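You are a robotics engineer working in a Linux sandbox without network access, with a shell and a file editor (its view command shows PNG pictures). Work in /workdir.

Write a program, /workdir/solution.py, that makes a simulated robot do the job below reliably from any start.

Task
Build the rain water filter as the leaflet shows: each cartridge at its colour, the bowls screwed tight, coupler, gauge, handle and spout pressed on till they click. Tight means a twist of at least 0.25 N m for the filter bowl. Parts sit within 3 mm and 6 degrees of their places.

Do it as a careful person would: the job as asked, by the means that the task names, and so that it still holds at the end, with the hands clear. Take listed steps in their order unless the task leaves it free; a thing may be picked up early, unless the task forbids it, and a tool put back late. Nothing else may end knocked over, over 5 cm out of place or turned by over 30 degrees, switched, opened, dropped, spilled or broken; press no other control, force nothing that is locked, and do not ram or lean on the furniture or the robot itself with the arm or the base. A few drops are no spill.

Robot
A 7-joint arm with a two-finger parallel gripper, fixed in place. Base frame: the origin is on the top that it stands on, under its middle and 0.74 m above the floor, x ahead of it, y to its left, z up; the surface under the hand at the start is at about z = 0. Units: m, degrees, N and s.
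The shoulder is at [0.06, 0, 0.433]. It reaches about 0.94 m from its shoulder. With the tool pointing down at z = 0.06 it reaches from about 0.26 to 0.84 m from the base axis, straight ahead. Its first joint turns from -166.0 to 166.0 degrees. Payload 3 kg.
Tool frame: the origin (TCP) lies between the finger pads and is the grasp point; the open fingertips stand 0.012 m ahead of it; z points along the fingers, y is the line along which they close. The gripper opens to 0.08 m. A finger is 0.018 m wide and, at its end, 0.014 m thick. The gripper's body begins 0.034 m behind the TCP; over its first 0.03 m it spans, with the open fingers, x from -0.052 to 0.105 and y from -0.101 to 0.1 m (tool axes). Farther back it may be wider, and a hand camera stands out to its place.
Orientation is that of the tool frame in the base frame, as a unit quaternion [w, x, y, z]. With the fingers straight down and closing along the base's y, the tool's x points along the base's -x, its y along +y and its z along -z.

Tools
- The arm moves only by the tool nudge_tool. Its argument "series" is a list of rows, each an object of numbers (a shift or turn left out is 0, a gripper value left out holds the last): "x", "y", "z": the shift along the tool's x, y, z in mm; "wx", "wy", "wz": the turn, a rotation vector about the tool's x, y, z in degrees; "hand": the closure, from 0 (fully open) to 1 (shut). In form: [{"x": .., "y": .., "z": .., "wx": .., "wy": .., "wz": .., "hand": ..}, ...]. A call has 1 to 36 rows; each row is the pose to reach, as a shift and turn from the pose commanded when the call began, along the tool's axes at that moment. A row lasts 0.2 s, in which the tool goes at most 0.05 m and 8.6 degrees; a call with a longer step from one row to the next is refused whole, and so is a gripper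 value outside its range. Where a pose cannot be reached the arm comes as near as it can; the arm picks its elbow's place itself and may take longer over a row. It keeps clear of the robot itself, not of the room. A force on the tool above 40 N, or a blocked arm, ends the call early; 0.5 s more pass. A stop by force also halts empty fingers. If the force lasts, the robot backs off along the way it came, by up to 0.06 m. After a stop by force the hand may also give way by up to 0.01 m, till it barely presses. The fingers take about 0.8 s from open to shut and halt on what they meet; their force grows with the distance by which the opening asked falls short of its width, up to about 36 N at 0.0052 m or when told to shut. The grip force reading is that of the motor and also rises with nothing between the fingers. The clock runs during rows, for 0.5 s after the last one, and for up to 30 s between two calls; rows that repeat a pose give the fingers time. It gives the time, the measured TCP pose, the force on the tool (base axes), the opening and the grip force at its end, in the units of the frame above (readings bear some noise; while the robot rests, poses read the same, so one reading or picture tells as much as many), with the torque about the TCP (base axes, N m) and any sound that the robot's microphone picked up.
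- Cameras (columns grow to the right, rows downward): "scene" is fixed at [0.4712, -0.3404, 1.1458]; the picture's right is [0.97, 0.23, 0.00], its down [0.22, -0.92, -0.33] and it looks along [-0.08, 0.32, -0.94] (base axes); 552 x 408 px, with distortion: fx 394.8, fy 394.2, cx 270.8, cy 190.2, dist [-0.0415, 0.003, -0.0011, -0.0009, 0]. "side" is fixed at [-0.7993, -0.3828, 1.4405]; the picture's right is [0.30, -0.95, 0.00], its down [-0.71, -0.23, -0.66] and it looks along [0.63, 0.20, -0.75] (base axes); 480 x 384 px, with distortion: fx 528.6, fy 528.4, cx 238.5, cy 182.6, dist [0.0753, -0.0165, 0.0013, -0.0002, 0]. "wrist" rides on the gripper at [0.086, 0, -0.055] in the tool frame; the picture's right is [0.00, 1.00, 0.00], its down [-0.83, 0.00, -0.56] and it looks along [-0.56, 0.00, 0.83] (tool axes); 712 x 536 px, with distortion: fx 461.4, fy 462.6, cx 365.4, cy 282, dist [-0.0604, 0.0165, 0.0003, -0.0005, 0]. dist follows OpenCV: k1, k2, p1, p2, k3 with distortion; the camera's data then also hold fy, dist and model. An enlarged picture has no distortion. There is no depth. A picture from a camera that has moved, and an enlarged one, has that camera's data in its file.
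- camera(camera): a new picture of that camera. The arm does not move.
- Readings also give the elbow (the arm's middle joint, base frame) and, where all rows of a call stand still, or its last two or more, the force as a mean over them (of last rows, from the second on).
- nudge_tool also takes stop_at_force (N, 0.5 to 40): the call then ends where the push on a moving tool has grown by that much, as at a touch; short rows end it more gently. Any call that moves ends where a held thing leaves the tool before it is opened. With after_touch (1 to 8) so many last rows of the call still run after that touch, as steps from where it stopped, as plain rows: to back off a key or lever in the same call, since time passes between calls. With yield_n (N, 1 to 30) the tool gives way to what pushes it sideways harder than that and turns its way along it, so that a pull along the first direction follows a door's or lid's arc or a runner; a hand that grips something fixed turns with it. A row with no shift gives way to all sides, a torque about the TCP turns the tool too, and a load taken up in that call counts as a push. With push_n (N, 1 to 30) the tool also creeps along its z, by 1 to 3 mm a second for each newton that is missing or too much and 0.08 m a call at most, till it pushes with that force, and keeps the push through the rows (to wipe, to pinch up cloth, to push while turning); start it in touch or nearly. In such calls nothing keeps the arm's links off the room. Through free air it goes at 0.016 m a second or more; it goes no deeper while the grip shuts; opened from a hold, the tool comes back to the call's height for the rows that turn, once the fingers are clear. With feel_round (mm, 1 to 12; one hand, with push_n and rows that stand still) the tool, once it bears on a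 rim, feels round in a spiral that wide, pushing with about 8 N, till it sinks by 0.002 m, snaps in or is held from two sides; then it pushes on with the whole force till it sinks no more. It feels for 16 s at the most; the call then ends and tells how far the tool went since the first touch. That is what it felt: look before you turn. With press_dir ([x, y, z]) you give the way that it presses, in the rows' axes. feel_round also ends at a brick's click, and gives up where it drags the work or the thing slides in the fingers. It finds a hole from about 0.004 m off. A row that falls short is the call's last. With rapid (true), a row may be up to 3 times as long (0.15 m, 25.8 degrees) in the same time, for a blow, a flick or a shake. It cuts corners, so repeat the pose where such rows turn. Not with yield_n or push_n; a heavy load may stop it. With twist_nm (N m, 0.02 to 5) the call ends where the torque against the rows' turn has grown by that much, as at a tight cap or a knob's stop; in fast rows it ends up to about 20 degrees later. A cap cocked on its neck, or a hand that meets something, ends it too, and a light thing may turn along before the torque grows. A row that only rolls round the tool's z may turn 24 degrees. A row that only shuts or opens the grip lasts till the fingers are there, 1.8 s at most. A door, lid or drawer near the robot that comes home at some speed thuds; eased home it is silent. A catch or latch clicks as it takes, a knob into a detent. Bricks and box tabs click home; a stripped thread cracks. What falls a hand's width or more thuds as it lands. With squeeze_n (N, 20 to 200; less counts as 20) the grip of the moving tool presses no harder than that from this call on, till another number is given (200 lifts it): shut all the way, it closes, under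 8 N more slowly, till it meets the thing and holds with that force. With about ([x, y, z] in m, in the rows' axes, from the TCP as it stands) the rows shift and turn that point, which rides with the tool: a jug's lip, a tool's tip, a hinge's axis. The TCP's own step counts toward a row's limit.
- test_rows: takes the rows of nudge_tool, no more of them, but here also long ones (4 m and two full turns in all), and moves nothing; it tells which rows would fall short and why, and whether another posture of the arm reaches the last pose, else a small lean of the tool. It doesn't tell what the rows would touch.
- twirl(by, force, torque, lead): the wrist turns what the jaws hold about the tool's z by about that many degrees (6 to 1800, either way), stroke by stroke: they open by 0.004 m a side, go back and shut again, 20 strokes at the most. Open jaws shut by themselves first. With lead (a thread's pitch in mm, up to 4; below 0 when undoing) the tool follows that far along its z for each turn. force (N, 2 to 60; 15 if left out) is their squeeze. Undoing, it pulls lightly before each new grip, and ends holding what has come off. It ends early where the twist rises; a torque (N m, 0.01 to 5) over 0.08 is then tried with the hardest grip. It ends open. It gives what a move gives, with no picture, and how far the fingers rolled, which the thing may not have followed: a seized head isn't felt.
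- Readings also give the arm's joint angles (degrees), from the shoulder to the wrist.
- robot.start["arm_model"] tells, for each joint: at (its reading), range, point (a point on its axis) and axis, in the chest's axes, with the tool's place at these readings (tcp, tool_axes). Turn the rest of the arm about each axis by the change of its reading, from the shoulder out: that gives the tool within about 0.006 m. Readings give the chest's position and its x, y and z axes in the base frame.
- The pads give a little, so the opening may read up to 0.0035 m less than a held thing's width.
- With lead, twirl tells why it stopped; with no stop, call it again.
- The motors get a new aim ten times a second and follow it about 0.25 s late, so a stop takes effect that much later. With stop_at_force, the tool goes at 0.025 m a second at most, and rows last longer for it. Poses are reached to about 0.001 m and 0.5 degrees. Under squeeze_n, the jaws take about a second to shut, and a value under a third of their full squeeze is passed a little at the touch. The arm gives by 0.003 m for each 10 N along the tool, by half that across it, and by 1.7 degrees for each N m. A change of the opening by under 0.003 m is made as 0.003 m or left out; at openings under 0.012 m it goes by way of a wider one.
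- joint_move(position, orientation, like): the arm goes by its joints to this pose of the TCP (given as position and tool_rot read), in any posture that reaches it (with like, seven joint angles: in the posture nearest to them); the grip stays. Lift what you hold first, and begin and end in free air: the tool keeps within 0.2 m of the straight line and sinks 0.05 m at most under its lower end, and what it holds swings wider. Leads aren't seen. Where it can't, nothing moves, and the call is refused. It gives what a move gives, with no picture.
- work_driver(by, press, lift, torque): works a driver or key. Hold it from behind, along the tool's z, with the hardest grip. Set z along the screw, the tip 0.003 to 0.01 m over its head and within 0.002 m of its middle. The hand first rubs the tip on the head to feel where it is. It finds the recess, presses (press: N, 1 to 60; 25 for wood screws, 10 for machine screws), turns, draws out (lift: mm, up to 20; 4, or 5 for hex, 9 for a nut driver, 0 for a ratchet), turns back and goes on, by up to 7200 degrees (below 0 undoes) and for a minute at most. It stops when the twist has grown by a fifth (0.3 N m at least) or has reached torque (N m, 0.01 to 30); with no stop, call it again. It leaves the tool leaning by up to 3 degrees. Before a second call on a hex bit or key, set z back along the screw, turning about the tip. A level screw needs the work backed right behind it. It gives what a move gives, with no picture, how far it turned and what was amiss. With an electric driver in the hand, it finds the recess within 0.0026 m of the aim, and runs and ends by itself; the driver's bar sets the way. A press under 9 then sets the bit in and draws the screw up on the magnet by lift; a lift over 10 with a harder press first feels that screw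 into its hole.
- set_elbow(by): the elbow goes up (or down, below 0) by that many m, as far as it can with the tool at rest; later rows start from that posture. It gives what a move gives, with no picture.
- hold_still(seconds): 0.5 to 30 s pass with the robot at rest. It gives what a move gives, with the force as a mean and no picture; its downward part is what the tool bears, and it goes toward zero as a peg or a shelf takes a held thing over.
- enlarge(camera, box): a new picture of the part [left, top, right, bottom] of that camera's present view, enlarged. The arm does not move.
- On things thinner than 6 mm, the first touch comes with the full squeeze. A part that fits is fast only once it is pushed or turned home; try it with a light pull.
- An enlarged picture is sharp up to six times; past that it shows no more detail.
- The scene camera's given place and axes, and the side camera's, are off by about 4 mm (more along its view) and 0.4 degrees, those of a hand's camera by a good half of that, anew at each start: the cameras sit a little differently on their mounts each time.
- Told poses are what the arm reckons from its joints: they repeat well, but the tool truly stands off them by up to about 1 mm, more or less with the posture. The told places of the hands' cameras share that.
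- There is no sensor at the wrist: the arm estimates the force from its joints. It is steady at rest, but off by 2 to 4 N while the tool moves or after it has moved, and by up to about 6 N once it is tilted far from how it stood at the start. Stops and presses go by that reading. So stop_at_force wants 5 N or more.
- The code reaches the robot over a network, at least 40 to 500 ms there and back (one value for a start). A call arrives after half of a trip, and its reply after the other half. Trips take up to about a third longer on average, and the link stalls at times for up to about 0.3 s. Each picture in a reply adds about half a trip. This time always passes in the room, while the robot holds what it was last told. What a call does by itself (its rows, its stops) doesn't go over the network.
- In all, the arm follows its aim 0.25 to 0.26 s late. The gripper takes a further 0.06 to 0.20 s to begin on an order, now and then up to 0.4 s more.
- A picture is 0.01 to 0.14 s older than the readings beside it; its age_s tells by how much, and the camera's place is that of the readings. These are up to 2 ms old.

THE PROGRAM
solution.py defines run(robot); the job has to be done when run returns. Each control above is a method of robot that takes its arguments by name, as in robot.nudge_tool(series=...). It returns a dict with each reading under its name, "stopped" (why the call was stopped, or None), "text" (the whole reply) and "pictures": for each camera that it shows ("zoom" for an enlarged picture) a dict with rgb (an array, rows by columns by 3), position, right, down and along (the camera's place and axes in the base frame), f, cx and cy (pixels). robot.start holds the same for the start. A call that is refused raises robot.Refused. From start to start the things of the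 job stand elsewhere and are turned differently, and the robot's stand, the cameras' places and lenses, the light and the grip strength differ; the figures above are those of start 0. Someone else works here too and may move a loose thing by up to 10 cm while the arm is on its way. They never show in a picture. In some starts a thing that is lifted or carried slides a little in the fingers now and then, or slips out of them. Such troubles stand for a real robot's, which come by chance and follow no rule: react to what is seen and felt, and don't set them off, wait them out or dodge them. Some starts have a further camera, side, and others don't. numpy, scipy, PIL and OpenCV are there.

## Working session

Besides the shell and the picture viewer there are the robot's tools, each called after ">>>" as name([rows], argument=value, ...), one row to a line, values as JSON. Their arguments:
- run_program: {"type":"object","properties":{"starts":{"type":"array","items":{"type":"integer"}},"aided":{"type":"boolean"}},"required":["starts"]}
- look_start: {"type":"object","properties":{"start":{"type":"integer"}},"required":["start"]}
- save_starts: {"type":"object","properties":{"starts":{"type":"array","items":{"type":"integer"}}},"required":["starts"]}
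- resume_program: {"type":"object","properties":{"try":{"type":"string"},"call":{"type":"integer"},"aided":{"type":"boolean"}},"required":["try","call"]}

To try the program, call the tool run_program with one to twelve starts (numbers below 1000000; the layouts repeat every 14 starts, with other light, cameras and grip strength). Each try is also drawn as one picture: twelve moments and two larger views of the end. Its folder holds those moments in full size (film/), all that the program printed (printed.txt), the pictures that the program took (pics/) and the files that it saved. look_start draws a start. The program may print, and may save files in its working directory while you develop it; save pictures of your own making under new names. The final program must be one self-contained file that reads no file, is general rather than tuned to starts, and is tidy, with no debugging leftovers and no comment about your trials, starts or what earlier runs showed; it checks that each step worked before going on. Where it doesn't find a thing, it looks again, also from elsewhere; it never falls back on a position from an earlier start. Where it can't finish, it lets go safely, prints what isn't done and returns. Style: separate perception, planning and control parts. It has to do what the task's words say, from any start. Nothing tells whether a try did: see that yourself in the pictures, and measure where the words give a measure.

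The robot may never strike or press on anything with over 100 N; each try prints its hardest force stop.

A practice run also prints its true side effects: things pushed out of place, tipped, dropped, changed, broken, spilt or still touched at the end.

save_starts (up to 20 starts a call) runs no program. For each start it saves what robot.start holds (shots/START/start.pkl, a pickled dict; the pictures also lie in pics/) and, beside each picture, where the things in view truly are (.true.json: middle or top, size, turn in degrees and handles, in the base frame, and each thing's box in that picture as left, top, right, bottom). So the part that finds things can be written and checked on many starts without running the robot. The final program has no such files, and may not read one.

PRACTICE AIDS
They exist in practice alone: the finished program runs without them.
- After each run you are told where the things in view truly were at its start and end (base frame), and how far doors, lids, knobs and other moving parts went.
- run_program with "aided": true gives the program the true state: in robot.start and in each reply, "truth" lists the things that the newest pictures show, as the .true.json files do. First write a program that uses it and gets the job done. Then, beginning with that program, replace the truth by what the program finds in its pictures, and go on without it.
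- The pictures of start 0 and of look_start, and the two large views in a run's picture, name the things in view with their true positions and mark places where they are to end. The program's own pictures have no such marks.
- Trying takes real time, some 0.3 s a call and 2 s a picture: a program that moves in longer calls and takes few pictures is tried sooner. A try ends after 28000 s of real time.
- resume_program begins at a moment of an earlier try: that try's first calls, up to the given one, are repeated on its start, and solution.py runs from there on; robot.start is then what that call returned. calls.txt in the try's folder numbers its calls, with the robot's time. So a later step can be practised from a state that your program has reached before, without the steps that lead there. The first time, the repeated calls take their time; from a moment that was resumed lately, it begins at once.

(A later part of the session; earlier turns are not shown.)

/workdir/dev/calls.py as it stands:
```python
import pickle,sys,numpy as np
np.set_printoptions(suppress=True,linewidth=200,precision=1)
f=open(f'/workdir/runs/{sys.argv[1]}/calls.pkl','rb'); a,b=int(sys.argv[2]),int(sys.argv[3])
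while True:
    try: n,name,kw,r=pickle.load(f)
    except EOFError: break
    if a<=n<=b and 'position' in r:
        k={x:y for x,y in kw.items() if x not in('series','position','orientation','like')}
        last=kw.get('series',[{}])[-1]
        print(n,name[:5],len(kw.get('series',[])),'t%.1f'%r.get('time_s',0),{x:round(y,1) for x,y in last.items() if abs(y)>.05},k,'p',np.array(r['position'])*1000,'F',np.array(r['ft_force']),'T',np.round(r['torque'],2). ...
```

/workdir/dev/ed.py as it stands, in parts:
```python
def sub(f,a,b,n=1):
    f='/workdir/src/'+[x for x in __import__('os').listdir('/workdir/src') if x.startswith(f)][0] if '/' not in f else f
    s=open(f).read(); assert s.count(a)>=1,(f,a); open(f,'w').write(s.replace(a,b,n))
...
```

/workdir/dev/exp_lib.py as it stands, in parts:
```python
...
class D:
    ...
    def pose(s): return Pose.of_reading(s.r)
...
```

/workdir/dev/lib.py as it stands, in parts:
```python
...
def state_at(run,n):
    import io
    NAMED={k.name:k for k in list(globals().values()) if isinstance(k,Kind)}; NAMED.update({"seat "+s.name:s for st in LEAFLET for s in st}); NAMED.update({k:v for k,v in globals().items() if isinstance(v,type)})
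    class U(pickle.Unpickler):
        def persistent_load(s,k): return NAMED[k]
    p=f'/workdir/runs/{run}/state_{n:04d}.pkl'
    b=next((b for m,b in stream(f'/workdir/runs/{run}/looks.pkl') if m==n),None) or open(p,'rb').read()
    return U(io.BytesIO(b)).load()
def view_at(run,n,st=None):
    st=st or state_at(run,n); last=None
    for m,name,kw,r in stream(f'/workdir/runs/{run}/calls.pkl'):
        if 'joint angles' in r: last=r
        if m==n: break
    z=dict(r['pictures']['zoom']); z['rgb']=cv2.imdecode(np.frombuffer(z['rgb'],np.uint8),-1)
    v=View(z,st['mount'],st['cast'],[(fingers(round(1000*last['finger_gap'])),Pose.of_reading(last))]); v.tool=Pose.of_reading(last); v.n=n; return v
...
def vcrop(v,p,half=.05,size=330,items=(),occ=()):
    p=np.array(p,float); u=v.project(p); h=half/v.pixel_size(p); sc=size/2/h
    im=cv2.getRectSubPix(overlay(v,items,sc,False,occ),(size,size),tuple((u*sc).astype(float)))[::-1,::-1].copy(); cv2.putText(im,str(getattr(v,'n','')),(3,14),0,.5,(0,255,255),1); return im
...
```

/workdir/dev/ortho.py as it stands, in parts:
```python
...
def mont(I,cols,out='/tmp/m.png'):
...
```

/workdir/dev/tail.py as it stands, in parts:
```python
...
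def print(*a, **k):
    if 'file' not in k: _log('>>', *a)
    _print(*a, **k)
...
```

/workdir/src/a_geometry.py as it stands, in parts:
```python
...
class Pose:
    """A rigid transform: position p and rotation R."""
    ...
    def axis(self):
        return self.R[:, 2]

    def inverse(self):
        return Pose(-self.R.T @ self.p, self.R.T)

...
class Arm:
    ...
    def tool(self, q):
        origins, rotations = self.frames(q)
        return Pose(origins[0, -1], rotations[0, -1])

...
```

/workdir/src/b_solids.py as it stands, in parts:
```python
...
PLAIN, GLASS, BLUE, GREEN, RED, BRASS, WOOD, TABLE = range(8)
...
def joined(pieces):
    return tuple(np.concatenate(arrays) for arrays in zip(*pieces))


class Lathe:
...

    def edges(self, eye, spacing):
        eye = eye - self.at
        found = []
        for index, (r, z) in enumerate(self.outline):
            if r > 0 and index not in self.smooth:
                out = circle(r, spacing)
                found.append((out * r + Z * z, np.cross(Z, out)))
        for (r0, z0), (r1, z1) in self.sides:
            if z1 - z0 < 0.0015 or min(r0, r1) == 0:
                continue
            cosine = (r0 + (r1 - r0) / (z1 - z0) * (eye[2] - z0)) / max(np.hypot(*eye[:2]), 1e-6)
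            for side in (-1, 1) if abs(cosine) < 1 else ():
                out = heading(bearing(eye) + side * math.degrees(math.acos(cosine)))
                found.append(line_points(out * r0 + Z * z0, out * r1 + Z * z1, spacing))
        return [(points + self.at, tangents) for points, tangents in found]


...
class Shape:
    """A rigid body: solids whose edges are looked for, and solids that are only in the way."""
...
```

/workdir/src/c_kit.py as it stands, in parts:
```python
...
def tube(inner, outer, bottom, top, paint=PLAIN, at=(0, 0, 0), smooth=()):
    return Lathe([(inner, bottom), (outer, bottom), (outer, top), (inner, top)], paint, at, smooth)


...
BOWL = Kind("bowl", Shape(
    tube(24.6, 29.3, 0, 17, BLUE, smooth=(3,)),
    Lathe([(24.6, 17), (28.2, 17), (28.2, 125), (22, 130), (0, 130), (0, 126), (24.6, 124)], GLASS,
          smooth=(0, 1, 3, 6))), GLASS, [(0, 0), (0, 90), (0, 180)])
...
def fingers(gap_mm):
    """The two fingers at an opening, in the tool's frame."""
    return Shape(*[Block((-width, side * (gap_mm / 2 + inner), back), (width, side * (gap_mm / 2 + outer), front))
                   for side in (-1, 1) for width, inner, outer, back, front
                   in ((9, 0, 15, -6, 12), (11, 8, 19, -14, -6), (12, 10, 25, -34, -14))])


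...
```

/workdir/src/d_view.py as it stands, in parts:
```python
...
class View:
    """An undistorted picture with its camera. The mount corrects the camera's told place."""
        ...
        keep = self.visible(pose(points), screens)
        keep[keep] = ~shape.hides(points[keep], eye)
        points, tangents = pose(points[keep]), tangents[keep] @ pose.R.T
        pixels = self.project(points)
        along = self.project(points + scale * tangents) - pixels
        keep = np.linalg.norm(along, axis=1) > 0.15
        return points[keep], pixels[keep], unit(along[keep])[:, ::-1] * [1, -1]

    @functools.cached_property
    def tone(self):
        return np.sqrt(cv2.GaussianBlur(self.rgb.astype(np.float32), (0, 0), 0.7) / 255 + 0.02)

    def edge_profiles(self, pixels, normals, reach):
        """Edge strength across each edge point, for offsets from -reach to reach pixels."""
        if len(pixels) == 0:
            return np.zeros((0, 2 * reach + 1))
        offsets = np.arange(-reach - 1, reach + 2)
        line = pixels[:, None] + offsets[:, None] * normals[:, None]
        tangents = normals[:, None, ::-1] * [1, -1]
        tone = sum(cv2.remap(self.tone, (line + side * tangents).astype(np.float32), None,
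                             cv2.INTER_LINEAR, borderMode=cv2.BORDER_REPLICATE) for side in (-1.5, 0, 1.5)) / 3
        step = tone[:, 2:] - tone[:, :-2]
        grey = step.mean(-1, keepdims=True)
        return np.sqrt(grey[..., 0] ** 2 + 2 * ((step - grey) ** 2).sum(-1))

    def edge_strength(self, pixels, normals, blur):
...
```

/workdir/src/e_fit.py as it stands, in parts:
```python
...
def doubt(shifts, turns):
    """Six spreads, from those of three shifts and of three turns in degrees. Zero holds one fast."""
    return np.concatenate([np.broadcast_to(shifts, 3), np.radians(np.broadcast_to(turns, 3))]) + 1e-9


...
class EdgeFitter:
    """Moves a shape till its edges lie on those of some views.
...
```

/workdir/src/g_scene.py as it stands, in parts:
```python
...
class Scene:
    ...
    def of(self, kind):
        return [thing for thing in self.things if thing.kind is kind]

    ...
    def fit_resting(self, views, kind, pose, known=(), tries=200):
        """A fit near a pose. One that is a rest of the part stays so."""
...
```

View /tmp/m.png

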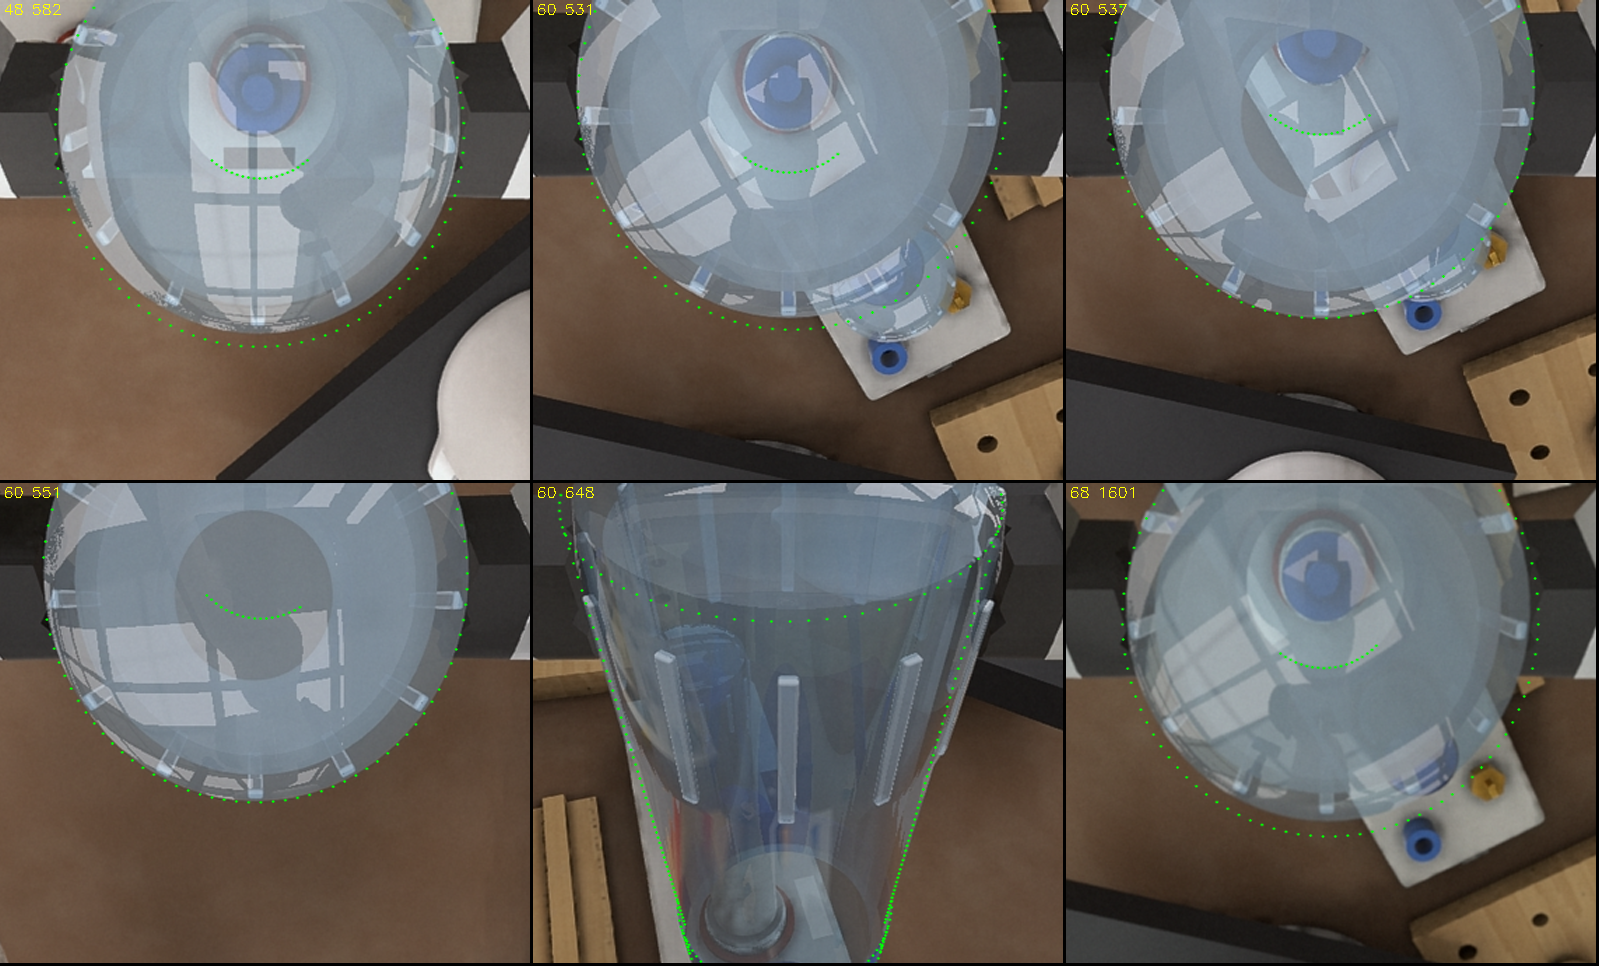

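```bash
cd /workdir && cat > /tmp/a.py <<'E'
exec(open('dev/lib.py').read())
ims=[]
for run,n in (('038_start68',441),('038_start60',522),('038_start60',563),('038_start60',427)):
    st=state_at(run,n+0); v=view_at(run,n,st); b=min(st['scene'].of(BOWL),key=lambda t:np.linalg.norm(t.centre-v.tool.p))
    P=st['scene'].fit_resting([v],BOWL,b.pose,[b]).pose
    ims.append(vcrop(v,P([0,0,.112]),.04,400,[(BOWL.shape,P)])); ims.append(vcrop(v,P([0,0,.012]),.04,400,[(BOWL.shape,P)]))
mont(ims[::2]+ims[1::2],4)
E
python /tmp/a.py
```

```text
(no output)
```

View /tmp/m.png

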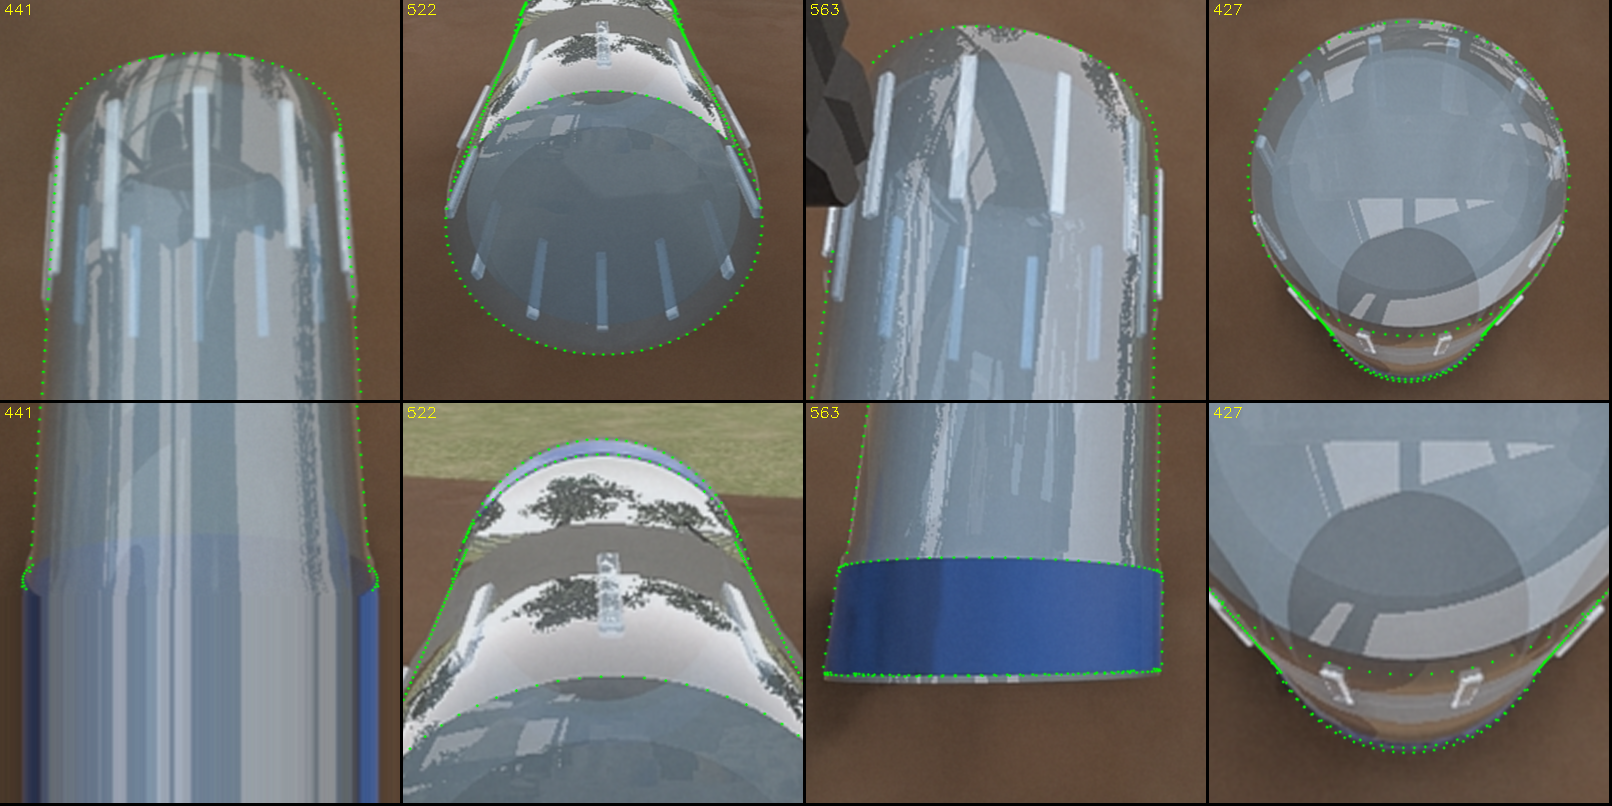

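```bash
cd /workdir && cat dev/ed.py && cat > /tmp/e.py <<'E'
exec(open('dev/ed.py').read())
sub('b','''    def edges(self, eye, spacing):
        return joined([edge for solid in self.seen for edge in solid.edges(eye, spacing)])
''','''    @functools.cached_property
    def see_through(self):
        """The same shape, of which the glass hides nothing."""
        shape = copy.copy(self)
        shape.solids = [solid for solid in self.solids if solid.paint != GLASS]
        return shape

    def edges(self, eye, spacing):
        return joined([edge for solid in self.seen for edge in solid.edges(eye, spacing)])
''')
E
python /tmp/e.py; cat > /tmp/a.py <<'E'
exec(open('dev/lib.py').read())
H=pickle.load(open('/tmp/heldbowl.pkl','rb'))
def V(h):
    z=dict(h['pic']); z['rgb']=cv2.imdecode(np.frombuffer(z['rgb'],np.uint8),-1)
    tool=Pose(*h['tool']); return View(z,Pose(*h['mount']),h['cast'],[(fingers(round(1000*h['gap'])),tool)]),tool,Pose(*h['pose'])
prev=None
def desc(P,tool):
    g=P.inverse()@tool; a=P.axis@tool.R; return np.degrees(np.arctan2(-a[0],-a[2])),g.p[2]*1000,tool.inverse()(P.p)[1]*1000
for h in H:
    v,tool,P=V(h)
    if not(prev and prev['run']==h['run'] and h['n']-prev['n']<25): G=P.inverse()@tool; print('--',h['run'],'%.1f %.1f %.1f'%desc(P,tool))
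    prev=h; P=tool@G.inverse(); out=[]
    if desc(P,tool)[1]<50 and h['run'][-2:]=='68': continue
    for shape in (BOWL.shape,BOWL.shape.see_through):
        for sl,sw,tr in ((0.0015,2,500),(0.006,10,4000)):
            f=EdgeFitter([v],shape,P,doubt((sl,.0005,sl),(.7,sw,.7)),tool).run(tr); out.append('%.2f %6.1f %5.1f %4.1f'%(f.support,*desc(f.pose,tool)))
    print(h['n'],' | '.join(out))
E
python /tmp/a.py
```

```text
def sub(f,a,b,n=1):
    f='/workdir/src/'+[x for x in __import__('os').listdir('/workdir/src') if x.startswith(f)][0] if '/' not in f else f
    s=open(f).read(); assert s.count(a)>=1,(f,a); open(f,'w').write(s.replace(a,b,n))
def between(f,a,b,new):
    f='/workdir/src/'+[x for x in __import__('os').listdir('/workdir/src') if x.startswith(f)][0] if '/' not in f else f
    s=open(f).read(); i=s.index(a); j=s.index(b,i+1) if b else len(s); open(f,'w').write(s[:i]+new+s[j:])
-- 037_start42 -30.0 116.1 0.0
470 0.49  -31.3 116.7 -0.7 | 0.49  -30.9 122.4 -0.4 | 0.40  -30.0 115.4 -0.9 | 0.39  -31.4 115.5 -0.9
472 0.54  -29.0 116.9 -0.4 | 0.43  -30.2 117.3 -0.6 | 0.36  -30.4 115.7 -0.8 | 0.34  -27.4 125.2 -0.8
-- 037_start42 60.0 114.0 0.0
559 0.55   58.5 116.5 -1.2 | 0.54   58.5 116.5 -1.1 | 0.42   57.9 117.1 -0.8 | 0.43   57.5 118.0 -0.4
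561 0.55   58.8 114.9 -0.8 | 0.58   58.0 118.0 -1.3 | 0.37   58.9 114.9 -0.9 | 0.39   58.1 116.1 -1.3
-- 037_start42 -60.0 114.6 0.0
626 0.60  -63.5 117.6 -2.2 | 0.56  -67.1 117.0 -0.6 | 0.30  -58.3 118.2  0.7 | 0.31  -55.9 118.5  0.5
632 0.67  -60.9 117.8 -1.7 | 0.67  -60.9 117.8 -1.6 | 0.24  -61.0 116.7 -0.8 | 0.28  -61.2 118.6 -0.6
634 0.70  -60.7 117.6  0.8 | 0.70  -60.7 117.6  0.8 | 0.37  -61.2 117.6 -0.5 | 0.37  -61.2 117.6 -0.5
-- 037_start45 -45.0 115.3 0.0
619 0.71  -45.2 115.4 -0.2 | 0.59  -45.3 115.3 -0.0 | 0.26  -44.6 115.3 -0.6 | 0.30  -39.1 115.5 -1.4
621 0.65  -47.7 116.1 -0.8 | 0.65  -47.7 116.1 -0.8 | 0.36  -47.7 116.1 -0.3 | 0.36  -47.7 116.1 -0.3
623 0.65  -46.1 116.0 -0.4 | 0.73  -49.4 115.9 -2.4 | 0.33  -44.4 115.9 -0.1 | 0.37  -49.4 116.0 -2.1
625 0.71  -48.5 115.9 -1.9 | 0.63  -46.7 115.9  1.5 | 0.33  -48.5 115.9 -1.7 | 0.34  -48.5 115.9 -1.7
631 0.57  -44.0 116.4  0.3 | 0.60  -49.4 116.3 -1.2 | 0.27  -47.9 116.4  0.5 | 0.39  -51.9 108.8 -1.5
-- 037_start45 60.0 113.8 0.0
759 0.64   59.5 115.2  0.0 | 0.63   59.7 115.5  0.1 | 0.53   60.2 115.0  0.5 | 0.52   60.1 115.1  0.5
761 0.71   59.5 114.0  0.0 | 0.69   59.6 115.0  0.1 | 0.48   59.5 115.4  0.0 | 0.48   59.6 115.5  0.0
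-- 037_start45 -75.0 112.8 0.0
875 0.72  -74.5 115.0 -0.1 | 0.63  -71.2 115.2 -0.3 | 0.42  -74.9 114.8  1.9 | 0.43  -74.9 114.8  1.9
877 0.76  -74.1 114.8 -0.1 | 0.72  -70.3 115.0 -0.9 | 0.45  -70.3 115.0 -0.3 | 0.45  -70.3 115.0 -0.3
-- 037_start48 -60.0 113.7 -0.0
582 0.78  -59.4 116.1  0.6 | 0.78  -59.4 116.1  0.6 | 0.36  -59.3 116.1  0.5 | 0.36  -59.3 116.1  0.5
584 0.81  -59.7 115.8  1.2 | 0.81  -59.7 115.8  1.2 | 0.46  -60.6 115.6  0.8 | 0.46  -60.6 115.6  0.8
586 0.80  -59.0 116.1  0.9 | 0.81  -59.0 116.1  0.9 | 0.39  -59.1 116.1  0.6 | 0.39  -59.1 116.1  0.6
-- 037_start48 -60.0 114.2 0.0
660 0.73  -58.7 115.4 -0.7 | 0.60  -66.6 114.6  1.3 | 0.35  -58.8 115.4 -1.3 | 0.34  -58.7 115.4 -0.9
662 0.78  -59.2 115.4 -0.9 | 0.59  -42.0 116.3 -1.1 | 0.41  -59.3 115.4 -0.7 | 0.41  -59.3 115.4 -0.7
-- 037_start48 105.0 11.7 0.0
727 0.57  105.1  11.4  0.4 | 0.57  105.1  11.4  0.4 | 0.47  104.3  11.6  0.5 | 0.47  104.3  11.6  0.5
729 0.54  105.5  10.9  0.1 | 0.54  105.5  10.9  0.1 | 0.44  105.5  10.9  0.1 | 0.45  105.5  10.9  0.1
749 0.26  107.7  10.7 -0.5 | 0.24  103.4  12.4 -0.1 | 0.24  105.7  11.3 -0.1 | 0.23  117.7  11.5  0.1
751 0.22  103.2  10.4 -0.2 | 0.30  108.6  19.5 -0.2 | 0.24  108.0  12.3 -0.1 | 0.26  105.1  21.0 -0.2
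753 0.23  103.7   9.9 -0.2 | 0.27  112.9  17.1  0.2 | 0.25  108.0  12.0  0.0 | 0.27  104.9  20.5 -0.1
759 0.24  105.8  10.2 -0.1 | 0.24  108.1  18.8  0.2 | 0.23  105.1  10.2 -0.1 | 0.23  105.0  10.8 -0.1
-- 038_start59 -60.0 113.9 0.0
521 0.70  -59.0 113.5 -0.9 | 0.68  -59.7 113.4  0.5 | 0.32  -58.5 113.6  0.4 | 0.32  -58.5 113.6  0.3
523 0.80  -58.9 113.4 -0.0 | 0.80  -58.9 113.4 -0.1 | 0.41  -59.5 113.3  0.3 | 0.41  -59.5 113.3  0.3
525 0.79  -58.7 114.3 -0.4 | 0.79  -58.7 114.3 -0.4 | 0.40  -59.3 114.2  0.0 | 0.40  -59.2 114.2  0.2
-- 038_start59 60.0 114.1 0.0
661 0.62   58.2 115.1  0.1 | 0.56   57.5 115.2  0.2 | 0.51   57.5 115.7  0.2 | 0.52   57.4 115.8  0.2
663 0.71   57.5 114.7 -0.3 | 0.73   57.5 114.7 -0.3 | 0.47   58.1 115.3  0.1 | 0.47   58.2 115.5  0.1
-- 038_start59 -75.0 113.2 0.0
791 0.74  -74.5 114.5  0.2 | 0.74  -74.5 114.5  0.3 | 0.46  -74.3 114.5  1.2 | 0.46  -74.3 114.5  1.2
793 0.79  -73.8 114.8 -0.4 | 0.80  -73.7 114.9 -0.4 | 0.51  -71.5 114.9 -1.5 | 0.51  -71.5 114.9 -1.5
-- 038_start60 -30.0 116.6 0.0
435 0.59  -29.1 117.0 -0.3 | 0.60  -29.1 117.0 -0.3 | 0.46  -29.1 116.9 -0.4 | 0.46  -29.1 116.9 -0.4
437 0.56  -29.9 116.6 -0.4 | 0.56  -29.9 116.6 -0.4 | 0.41  -29.9 116.6 -0.4 | 0.41  -29.9 116.6 -0.4
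-- 038_start60 -60.0 114.1 0.0
531 0.62  -65.1 114.9  0.6 | 0.60  -65.8 114.8 -1.7 | 0.33  -58.7 115.5  1.6 | 0.32  -54.8 115.7 -0.4
537 0.67  -60.8 115.8  0.1 | 0.64  -64.9 115.4 -1.1 | 0.33  -61.5 115.7 -1.9 | 0.37  -55.6 116.1  1.6
543 0.60  -59.5 115.3 -0.9 | 0.73  -58.0 115.5 -0.1 | 0.34  -55.9 115.6  0.8 | 0.34  -55.9 115.6  0.8
549 0.77  -58.9 115.5  0.2 | 0.82  -55.7 115.8  0.3 | 0.37  -56.3 115.7  0.7 | 0.37  -56.3 115.7  0.6
551 0.70  -59.2 115.4 -0.0 | 0.84  -57.7 115.6  0.2 | 0.38  -56.2 115.6  0.6 | 0.38  -56.2 115.6  0.6
553 0.75  -59.2 115.7 -0.0 | 0.83  -57.4 115.8  0.3 | 0.34  -60.8 115.5 -0.9 | 0.35  -56.2 115.9  0.7
-- 038_start60 0.0 113.8 0.0
648 0.64    0.7 113.3  0.1 | 0.64    0.7 113.3  0.1 | 0.55    0.4 112.7  0.1 | 0.52    0.4 113.0 -0.0
650 0.65    0.5 112.8  1.1 | 0.63   -0.0 114.0  1.1 | 0.53    0.3 112.3  1.0 | 0.49   -0.0 114.0  1.1
-- 038_start63 45.0 113.4 0.0
430 0.62   45.0 115.7  1.4 | 0.68   43.7 112.2 -0.2 | 0.42   46.1 114.9  0.6 | 0.36   39.4 120.2  0.9
432 0.65   47.0 113.7  0.5 | 0.64   44.3 112.2 -0.0 | 0.34   46.4 112.5  0.1 | 0.41   44.0 111.8  0.0
434 0.62   46.7 114.0  0.5 | 0.64   44.0 112.2 -0.1 | 0.36   45.8 113.5  0.8 | 0.40   44.0 112.9 -0.2
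-- 038_start63 45.0 112.5 -0.0
570 0.66   44.9 113.9  0.1 | 0.66   44.8 114.1  0.1 | 0.49   44.9 114.4  0.1 | 0.50   44.3 115.1 -0.0
572 0.72   45.3 112.9  0.4 | 0.72   45.3 112.9  0.4 | 0.44   45.3 113.2  0.4 | 0.42   45.1 112.8  0.3
-- 038_start63 60.0 113.9 0.0
665 0.64   59.0 114.0 -0.9 | 0.63   59.6 114.0 -0.7 | 0.49   59.1 117.2 -0.7 | 0.54   59.6 117.0 -0.7
667 0.73   60.8 115.6 -0.8 | 0.68   59.9 112.4 -1.0 | 0.50   60.6 115.8 -0.8 | 0.45   59.8 113.7 -1.0
-- 038_start65 60.0 114.5 0.0
450 0.65   60.6 115.1  0.8 | 0.65   60.6 115.1  0.8 | 0.47   59.8 116.5  1.2 | 0.46   61.0 115.0  0.5
452 0.61   59.6 115.6  0.5 | 0.63   59.5 116.8  0.5 | 0.39   59.4 114.8  0.4 | 0.39   59.4 114.8  0.4
-- 038_start65 45.0 113.3 0.0
586 0.61   45.7 114.7  1.0 | 0.61   45.7 114.7  1.0 | 0.44   44.9 114.3  1.2 | 0.45   44.6 114.9  0.9
588 0.64   44.6 114.2  0.5 | 0.66   46.2 113.4  0.9 | 0.41   44.7 114.1  0.5 | 0.41   44.8 114.3  0.6
590 0.67   46.1 113.9  0.7 | 0.67   46.1 113.9  0.7 | 0.39   45.1 114.0  0.5 | 0.41   44.6 114.6  0.4
-- 038_start65 45.0 112.5 -0.0
721 0.57   44.8 113.9  0.7 | 0.56   44.8 113.7  0.7 | 0.48   44.7 113.5  0.7 | 0.48   44.7 113.5  0.7
723 0.65   45.1 113.3  0.8 | 0.65   45.1 113.3  0.8 | 0.43   44.7 111.6  0.8 | 0.42   44.9 112.7  0.8
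-- 038_start68 75.0 112.0 0.0
449 0.66   75.7 111.9  0.3 | 0.66   75.7 112.1  0.2 | 0.50   75.8 112.9  0.2 | 0.49   75.8 112.9  0.2
453 0.59   75.1 111.6  0.8 | 0.60   75.1 112.0 -0.2 | 0.47   75.1 112.5 -0.2 | 0.51   75.1 119.7  0.8
461 0.63   73.3 112.5  0.7 | 0.59   73.9 111.9  0.3 | 0.48   73.2 112.9  0.7 | 0.45   74.3 112.5  0.5
470 0.70   77.2 113.8  0.4 | 0.70   77.3 116.5  0.4 | 0.50   77.1 111.0  0.4 | 0.45   75.2 111.8  1.1
472 0.49   75.8 111.9 -0.1 | 0.47   75.1 117.8  0.3 | 0.39   75.6 111.6 -0.2 | 0.36   74.8 111.9  0.2
-- 038_start68 57.5 40.8 0.6
-- 038_start68 57.5 40.8 0.6
-- 038_start68 57.5 40.8 0.6
-- 038_start68 -60.0 113.5 -0.0
1601 0.70  -59.2 116.9 -0.5 | 0.62  -62.0 116.5 -0.3 | 0.34  -59.2 116.9  0.3 | 0.31  -55.4 117.2 -0.0
1603 0.76  -59.2 116.7 -0.5 | 0.76  -59.2 116.7 -0.6 | 0.37  -58.5 116.8 -0.4 | 0.37  -59.0 116.8 -1.5
-- 038_start68 90.0 111.1 0.0
1678 0.60   89.5 112.1 -0.5 | 0.62   89.4 114.8 -0.5 | 0.47   89.4 111.5 -0.3 | 0.48   88.8 109.3 -0.5
1680 0.61   89.6 113.2 -0.2 | 0.64   89.3 109.2 -0.2 | 0.43   89.3 112.9 -0.1 | 0.47   88.8 110.0 -0.5
1682 0.61   90.1 111.6 -0.7 | 0.64   89.4 115.6 -0.5 | 0.47   90.2 112.3 -0.6 | 0.48   88.3 110.3 -1.0
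-- 038_start68 45.0 113.0 0.0
1752 0.52   45.0 114.3 -0.7 | 0.51   45.0 114.5 -0.7 | 0.39   44.7 114.9 -0.6 | 0.40   43.6 115.9 -0.6
1754 0.59   45.6 114.1 -1.0 | 0.54   44.0 114.0 -1.3 | 0.38   45.3 113.9 -1.1 | 0.39   45.7 114.6 -1.0
-- 038_start69 -60.0 114.1 0.0
547 0.76  -59.4 116.3  3.0 | 0.64  -66.4 115.4 -1.6 | 0.32  -59.5 116.2  1.9 | 0.30  -54.3 116.5 -0.3
549 0.84  -59.6 115.9  2.8 | 0.84  -59.6 115.9  2.8 | 0.43  -59.5 115.9  3.4 | 0.43  -59.5 115.9  3.4
-- 038_start69 90.0 111.3 0.0
696 0.67   88.1 112.0 -1.6 | 0.63   87.6 111.1 -1.5 | 0.47   89.0 110.7 -1.3 | 0.52   87.7 109.3 -1.4
698 0.67   89.0 111.6 -0.5 | 0.68   87.6 111.0 -0.8 | 0.53   87.9 112.5 -0.7 | 0.52   87.7 112.0 -0.7
-- 038_start69 -75.0 113.5 0.0
792 0.73  -74.2 115.5  1.1 | 0.70  -72.6 115.5  1.6 | 0.50  -74.6 115.5  2.2 | 0.45  -73.0 115.4  0.7
794 0.69  -73.9 115.5  0.7 | 0.68  -73.9 115.5  0.7 | 0.47  -71.4 115.5  2.8 | 0.47  -71.4 115.5  2.8
796 0.70  -73.5 115.5  0.8 | 0.72  -74.3 115.5  0.9 | 0.48  -74.6 115.5  0.7 | 0.49  -74.6 115.5  0.9
798 0.71  -73.5 115.3  0.7 | 0.64  -70.0 115.3 -0.1 | 0.44  -74.8 115.3  3.3 | 0.45  -74.6 115.2  0.1
804 0.59  -73.2 115.5  2.9 | 0.60  -68.1 115.3  0.1 | 0.37  -73.6 115.5  2.3 | 0.43  -62.9 115.2  1.4
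```

```bash
cd /workdir && cat > /tmp/a.py <<'E'
exec(open('dev/lib.py').read())
H=pickle.load(open('/tmp/heldbowl.pkl','rb'))
def V(h):
    z=dict(h['pic']); z['rgb']=cv2.imdecode(np.frombuffer(z['rgb'],np.uint8),-1)
    tool=Pose(*h['tool']); return View(z,Pose(*h['mount']),h['cast'],[(fingers(round(1000*h['gap'])),tool)]),tool,Pose(*h['pose'])
prev=None
def desc(P,tool):
    g=P.inverse()@tool; a=P.axis@tool.R; return np.degrees(np.arctan2(-a[0],-a[2])),g.p[2]*1000,tool.inverse()(P.p)[1]*1000
S=Shape(tube(24.6,29.3,0,17,BLUE,smooth=(1,2,3)),BOWL.shape.solids[1]).see_through
ims=[]
for h in H:
    v,tool,P=V(h); new=not(prev and prev['run']==h['run'] and h['n']-prev['n']<25)
    if new: G=P.inverse()@tool
    prev=h; P=tool@G.inverse(); out=[]
    if desc(P,tool)[0]>-40: continue
    if new: print('--',h['run'],'%.1f %.1f %.1f'%desc(P,tool))
    for sl,sw,tr in ((0.0015,2,500),(0.003,5,2000)):
        f=EdgeFitter([v],S,P,doubt((sl,.0005,sl),(.7,sw,.7)),tool).run(tr); out.append('%.2f %6.1f %5.1f %4.1f'%(f.support,*desc(f.pose,tool)))
    print(h['n'],' | '.join(out))
    im=vcrop(v,f.pose.p,.05,260,[(S,f.pose)]); cv2.putText(im,'%s %d %.1f'%(h['run'][-2:],h['n'],desc(f.pose,tool)[0]),(3,14),0,.5,(0,255,255),1); ims.append(im)
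mont(ims[:30],6)
E
python /tmp/a.py
```

```text
-- 037_start42 -60.0 114.6 0.0
626 0.44  -58.3 118.2  0.9 | 0.47  -55.9 118.5  0.3
632 0.49  -61.2 117.7 -0.6 | 0.27  -61.7 123.1  0.0
634 0.53  -58.8 117.9 -0.1 | 0.53  -58.8 117.9 -0.1
-- 037_start45 -45.0 115.3 0.0
619 0.44  -45.1 115.4 -1.5 | 0.44  -45.1 115.4 -1.5
621 0.55  -47.7 116.1 -0.3 | 0.55  -47.7 116.1 -0.3
623 0.56  -49.4 116.0 -2.1 | 0.56  -49.4 116.0 -2.1
625 0.53  -48.5 115.9 -1.7 | 0.53  -48.5 115.9 -1.7
631 0.41  -47.9 116.4 -1.7 | 0.43  -49.3 116.3 -2.7
-- 037_start45 -75.0 112.8 0.0
875 0.61  -74.1 115.1  0.6 | 0.60  -74.1 115.0  0.6
877 0.60  -70.4 115.0 -0.4 | 0.60  -70.3 115.0 -0.3
-- 037_start48 -60.0 113.7 -0.0
582 0.52  -59.3 116.1  0.4 | 0.52  -59.3 116.1  0.4
584 0.64  -60.6 115.6  0.7 | 0.64  -60.6 115.6  0.8
586 0.60  -58.4 116.2  0.7 | 0.59  -58.4 116.2  0.8
-- 037_start48 -60.0 114.2 0.0
660 0.51  -57.8 115.5  1.4 | 0.51  -55.1 115.7  0.3
662 0.62  -59.3 115.4 -0.7 | 0.62  -59.3 115.4 -0.7
-- 038_start59 -60.0 113.9 0.0
521 0.48  -58.5 113.6  0.4 | 0.48  -58.5 113.6  0.4
523 0.61  -59.5 113.3  0.4 | 0.60  -59.5 113.3  0.4
525 0.60  -58.3 114.3  0.1 | 0.59  -59.2 114.2  0.2
-- 038_start59 -75.0 113.2 0.0
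791 0.65  -74.3 114.5  1.2 | 0.65  -74.3 114.5  1.2
793 0.60  -73.9 114.8 -0.3 | 0.60  -73.9 114.8 -0.3
-- 038_start60 -60.0 114.1 -0.0
531 0.54  -54.8 115.7  1.6 | 0.54  -54.8 115.7  1.6
537 0.48  -61.5 115.7 -1.9 | 0.52  -55.8 116.1  1.3
543 0.52  -55.9 115.6  0.8 | 0.50  -55.2 115.6 -0.6
549 0.55  -56.3 115.7  0.7 | 0.54  -56.3 115.7  0.7
551 0.55  -56.1 115.6  0.6 | 0.55  -56.1 115.6  0.6
553 0.54  -56.1 115.9  1.4 | 0.54  -56.2 115.9  1.2
-- 038_start68 -60.0 113.5 -0.0
1601 0.47  -57.8 117.0 -0.0 | 0.46  -55.4 117.2  0.8
1603 0.55  -58.5 116.8 -0.3 | 0.56  -58.5 116.8 -0.4
-- 038_start69 -60.0 114.1 0.0
547 0.47  -59.5 116.2  1.9 | 0.44  -55.9 116.4  0.1
549 0.62  -59.5 115.9  3.4 | 0.62  -59.5 115.9  3.4
-- 038_start69 -75.0 113.5 -0.0
792 0.67  -74.6 115.5  2.1 | 0.63  -73.2 115.4  0.3
794 0.62  -71.4 115.5  3.0 | 0.62  -71.4 115.6  3.0
796 0.55  -77.3 115.4 -0.3 | 0.57  -69.9 115.5  0.7
798 0.61  -70.3 115.3  2.5 | 0.61  -70.3 115.3  2.5
804 0.47  -73.7 115.5  2.5 | 0.52  -65.4 115.3  0.3
```

View /tmp/m.png

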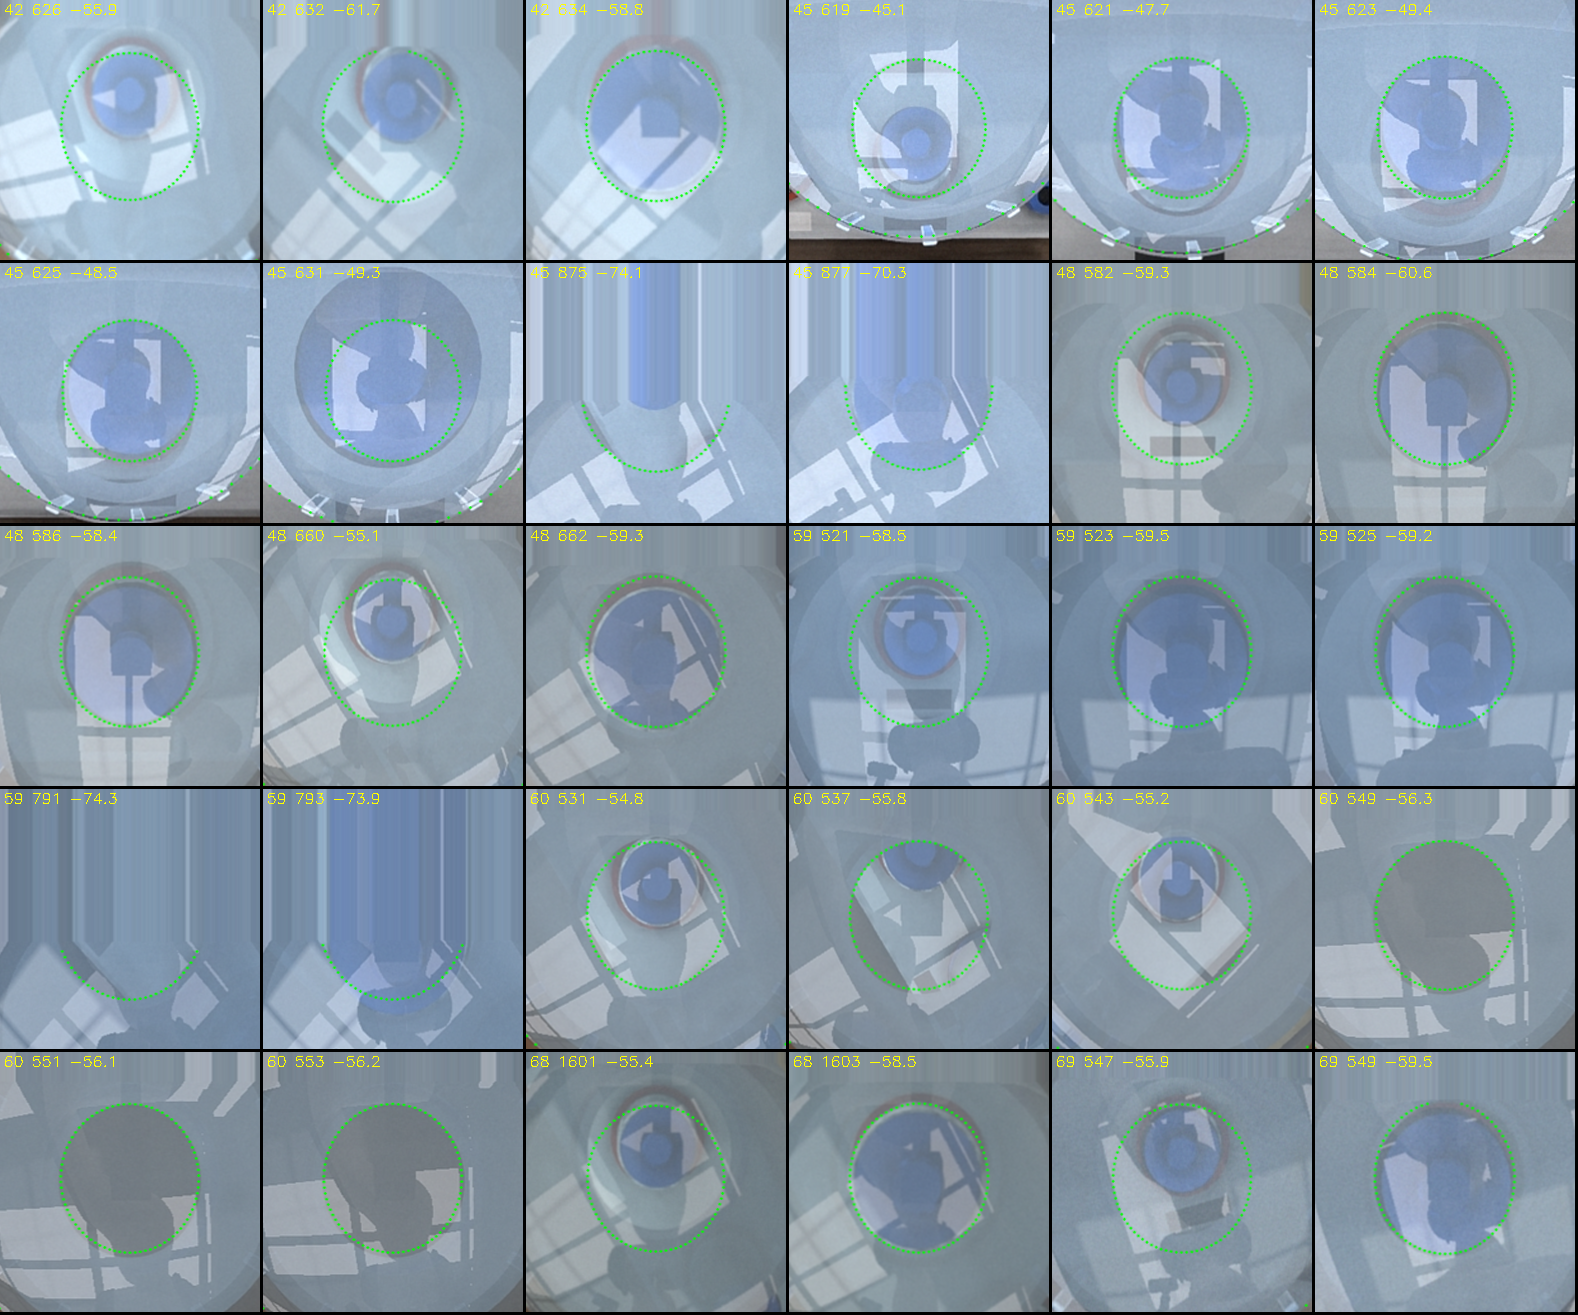

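```bash
cd /workdir && cat > /tmp/a.py <<'E'
exec(open('dev/lib.py').read())
S=Shape(tube(24.6,29.3,0,17,BLUE,smooth=(1,2)),BOWL.shape.solids[1]).see_through
S2=Shape(tube(24.6,24.7,17,17.1,BLUE,smooth=(1,2,3)))
ims=[]
for run,n in (('038_start60',425),('038_start60',427),('038_start60',520),('038_start60',522)):
    st=state_at(run,n+0); v=view_at(run,n,st); b=min(st['scene'].of(BOWL),key=lambda t:np.linalg.norm(t.centre-v.tool.p))
    P=st['scene'].fit_resting([v],BOWL,b.pose,[b]).pose
    ims.append(vcrop(v,P([0,0,.03]),.06,400,[(S,P)]))
mont(ims,4)
E
python /tmp/a.py; python dev/calls.py 038_start60 520 545 40; python dev/calls.py 037_start48 655 672 40
```

```text
521 nudge 12 t1279.9 {'x': 40.6, 'y': 1.6, 'z': 66.5, 'wx': -0.4, 'wy': -0.3} {'stop_at_force': 11.0} p [559.2 408.2  87. ] F [0.3 0.3 0.3] T [0.14, 0.15, 0.13] gap 71.6  
523 nudge 10 t1284.4 {'x': 26.0, 'y': -1.3, 'z': 46.9, 'wx': 0.2, 'wy': -0.1, 'wz': 0.2} {'stop_at_force': 11.0} p [560.9 408.8  33.2] F [-0.3  0.9  0.7] T [0.03, -0.02, 0.12] gap 71.6  
524 nudge 3 t1286.3 {'hand': 1.0} {'squeeze_n': 200.0} p [560.9 408.7  33.2] F [-0.7  1.   1.5] T [-0.01, 0.01, 0.11] gap 58.0  
525 nudge 4 t1288.3 {'x': -11.3, 'y': 0.1, 'z': -19.1, 'wx': -0.1, 'wy': -0.1, 'wz': -0.3} {'stop_at_force': 32.0} p [560.3 409.1  55. ] F [ 1.1  0.5 -2. ] T [0.1, 0.1, -0.04] gap 58.0  
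526 nudge 12 t1294.1 {'x': -55.7, 'z': -94.0, 'wx': 0.4, 'wy': 0.2} {'stop_at_force': 25.0} p [560.8 408.7 165.2] F [-0.1  1.2 -2.3] T [-0.06, 0.0, -0.2] gap 58.0  
527 joint 0 t1296.7 {} {} p [705.6 215.1 298.1] F [ 0.8  0.8 -3.1] T [-0.01, 0.14, 0.11] gap 57.9  
528 joint 0 t1299.3 {} {} p [628.4  14.9 463. ] F [ 2.7  1.5 -3. ] T [-0.15, 0.38, 0.01] gap 57.9  
529 joint 0 t1301.8 {} {} p [382.5  76.5 335.3] F [ 0.9  2.7 -4.2] T [-0.17, 0.31, 0.25] gap 57.9  
532 nudge 18 t1307.5 {'x': -103.1, 'y': 0.5, 'z': 61.0, 'wx': 0.1, 'wy': 5.1, 'wz': 0.1} {'stop_at_force': 11.0} p [380.9  76.9 282.4] F [ 1.   2.5 -5.3] T [-0.14, 0.25, 0.2] gap 58.0 stopped in row 10: the force on the tool 
533 nudge 7 t1311.0 {'x': 49.0, 'y': -0.3, 'z': -23.0, 'wy': -0.2, 'wz': 0.1} {'stop_at_force': 25.0} p [381.4  77.1 337.1] F [ 0.4  2.  -5. ] T [-0.16, 0.32, 0.13] gap 57.9  
534 joint 0 t1313.3 {} {} p [389.  241.1 428.5] F [-0.1  2.1 -4.4] T [-0.11, 0.07, 0.15] gap 57.9  
535 joint 0 t1315.3 {} {} p [381.2  76.2 336.7] F [ 0.2  2.7 -5.3] T [-0.18, 0.39, 0.39] gap 57.9  
538 nudge 18 t1321.6 {'x': -109.2, 'y': 0.4, 'z': 50.5, 'wx': 0.2, 'wy': -4.2} {'stop_at_force': 11.0} p [381.2  76.1 268.3] F [ 0.1  1.  -3.6] T [0.01, 0.21, 0.17] gap 58.0 stopped in row 12: the force on the tool 
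539 nudge 8 t1325.8 {'x': 60.2, 'y': 0.4, 'z': -34.0, 'wx': -0.4, 'wy': -0.3, 'wz': -0.1} {'stop_at_force': 25.0} p [381.5  77.3 337.9] F [ 1.2  3.  -5.4] T [-0.14, 0.42, 0.06] gap 57.9  
540 joint 0 t1328.3 {} {} p [553.1 105.2 501.5] F [ 0.4  2.3 -2.5] T [-0.31, -0.07, -0.08] gap 57.9  
541 joint 0 t1330.4 {} {} p [377.3  78.9 337. ] F [ 3.  -0.7 -1.6] T [0.14, -0.07, -0.34] gap 57.9  
544 nudge 18 t1336.2 {'x': -106.0, 'y': 0.7, 'z': 59.5, 'wx': -0.1, 'wy': 4.5, 'wz': -0.5} {'stop_at_force': 11.0} p [377.2  78.5 282.6] F [ 2.9  0.9 -1.3] T [-0.05, -0.06, -0.31] gap 58.0 stopped in row 10: the force on the tool 
545 nudge 7 t1339.7 {'x': 48.7, 'y': 1.2, 'z': -23.0, 'wx': -0.2, 'wy': -0.3, 'wz': 0.1} {'stop_at_force': 25.0} p [376.2  79.4 337. ] F [ 2.3  0.8 -2.6] T [-0.13, -0.09, -0.44] gap 57.9  
655 joint 0 t1624.8 {} {} p [673.4 222.2 351.1] F [-0.9  1.3 -1.9] T [-0.21, -0.14, -0.22] gap 58.0  
656 joint 0 t1626.8 {} {} p [581.6 122.8 396.3] F [-2.6  0.7 -1.6] T [-0.38, -0.2, -0.23] gap 58.0  
657 joint 0 t1628.7 {} {} p [457.9  41.8 480.8] F [-2.2 -0.4 -1.4] T [-0.29, -0.25, -0.43] gap 58.0  
658 joint 0 t1630.9 {} {} p [383.   75.5 336.3] F [-2.7 -0.1 -0.2] T [-0.26, -0.14, -0.45] gap 58.0  
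661 nudge 18 t1638.9 {'x': -103.2, 'y': 0.5, 'z': 61.8, 'wx': -0.3, 'wy': -1.2, 'wz': -0.4} {'stop_at_force': 11.0} p [381.2  75.6 216.1] F [-3.1 -0.8  1.3] T [-0.22, -0.45, -0.23] gap 58.0  
663 nudge 2 t1641.9 {'x': -0.3, 'y': -0.2, 'z': -0.2, 'wy': 0.3, 'wz': -0.4} {'stop_at_force': 11.0} p [381.5  74.8 215.8] F [-2.7 -1.   1.4] T [-0.18, -0.41, -0.27] gap 58.0  
664 nudge 29 t1648.5 {'x': -44.5, 'y': 0.1, 'z': 26.6, 'wx': -0.1, 'wy': 0.2, 'wz': 0.2} {'stop_at_force': 6.0} p [381.9  75.1 166.7] F [-3.3 -1.8  0.6] T [-0.09, -0.24, -0.17] gap 58.0 stopped in row 29: the force on the tool 
665 nudge 3 t1649.9 {'x': -1.3, 'z': 1.5} {} p [381.9  75.1 166.7] F [-3.  -0.4  7.3] T [-0.11, -0.22, -0.16] gap 58.0  
666 nudge 2 t1651.2 {'x': -0.4, 'z': 0.5} {} p [381.9  75.1 166.7] F [-3.  -0.4  7.5] T [-0.11, -0.23, -0.16] gap 58.0  
667 nudge 2 t1652.4 {'x': 0.7, 'y': 0.1, 'z': -0.8} {} p [381.9  75.1 166.7] F [-4.1 -1.5  4.1] T [-0.1, -0.24, -0.16] gap 58.0  
668 nudge 1 t1654.1 {'hand': 0.1} {} p [381.9  75.1 166.6] F [-3.3 -1.  -0.1] T [-0.11, -0.22, -0.15] gap 72.0  
669 nudge 17 t1662.1 {'x': 145.6, 'y': 0.8, 'z': -87.7} {'stop_at_force': 25.0} p [381.6  75.2 335.1] F [-3.7 -1.1 -1. ] T [-0.03, -0.24, -0.3] gap 72.0  
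671 nudge 1 t1667.4 {'hand': 0.1} {} p [381.5  75.3 335. ] F [-3.6 -1.1 -1. ] T [-0.02, -0.25, -0.3] gap 68.0  
672 joint 0 t1669.4 {} {} p [381.5  82.3 261. ] F [-3.6 -0.8 -0.2] T [-0.18, -0.58, -0.14] gap 68.0  
```

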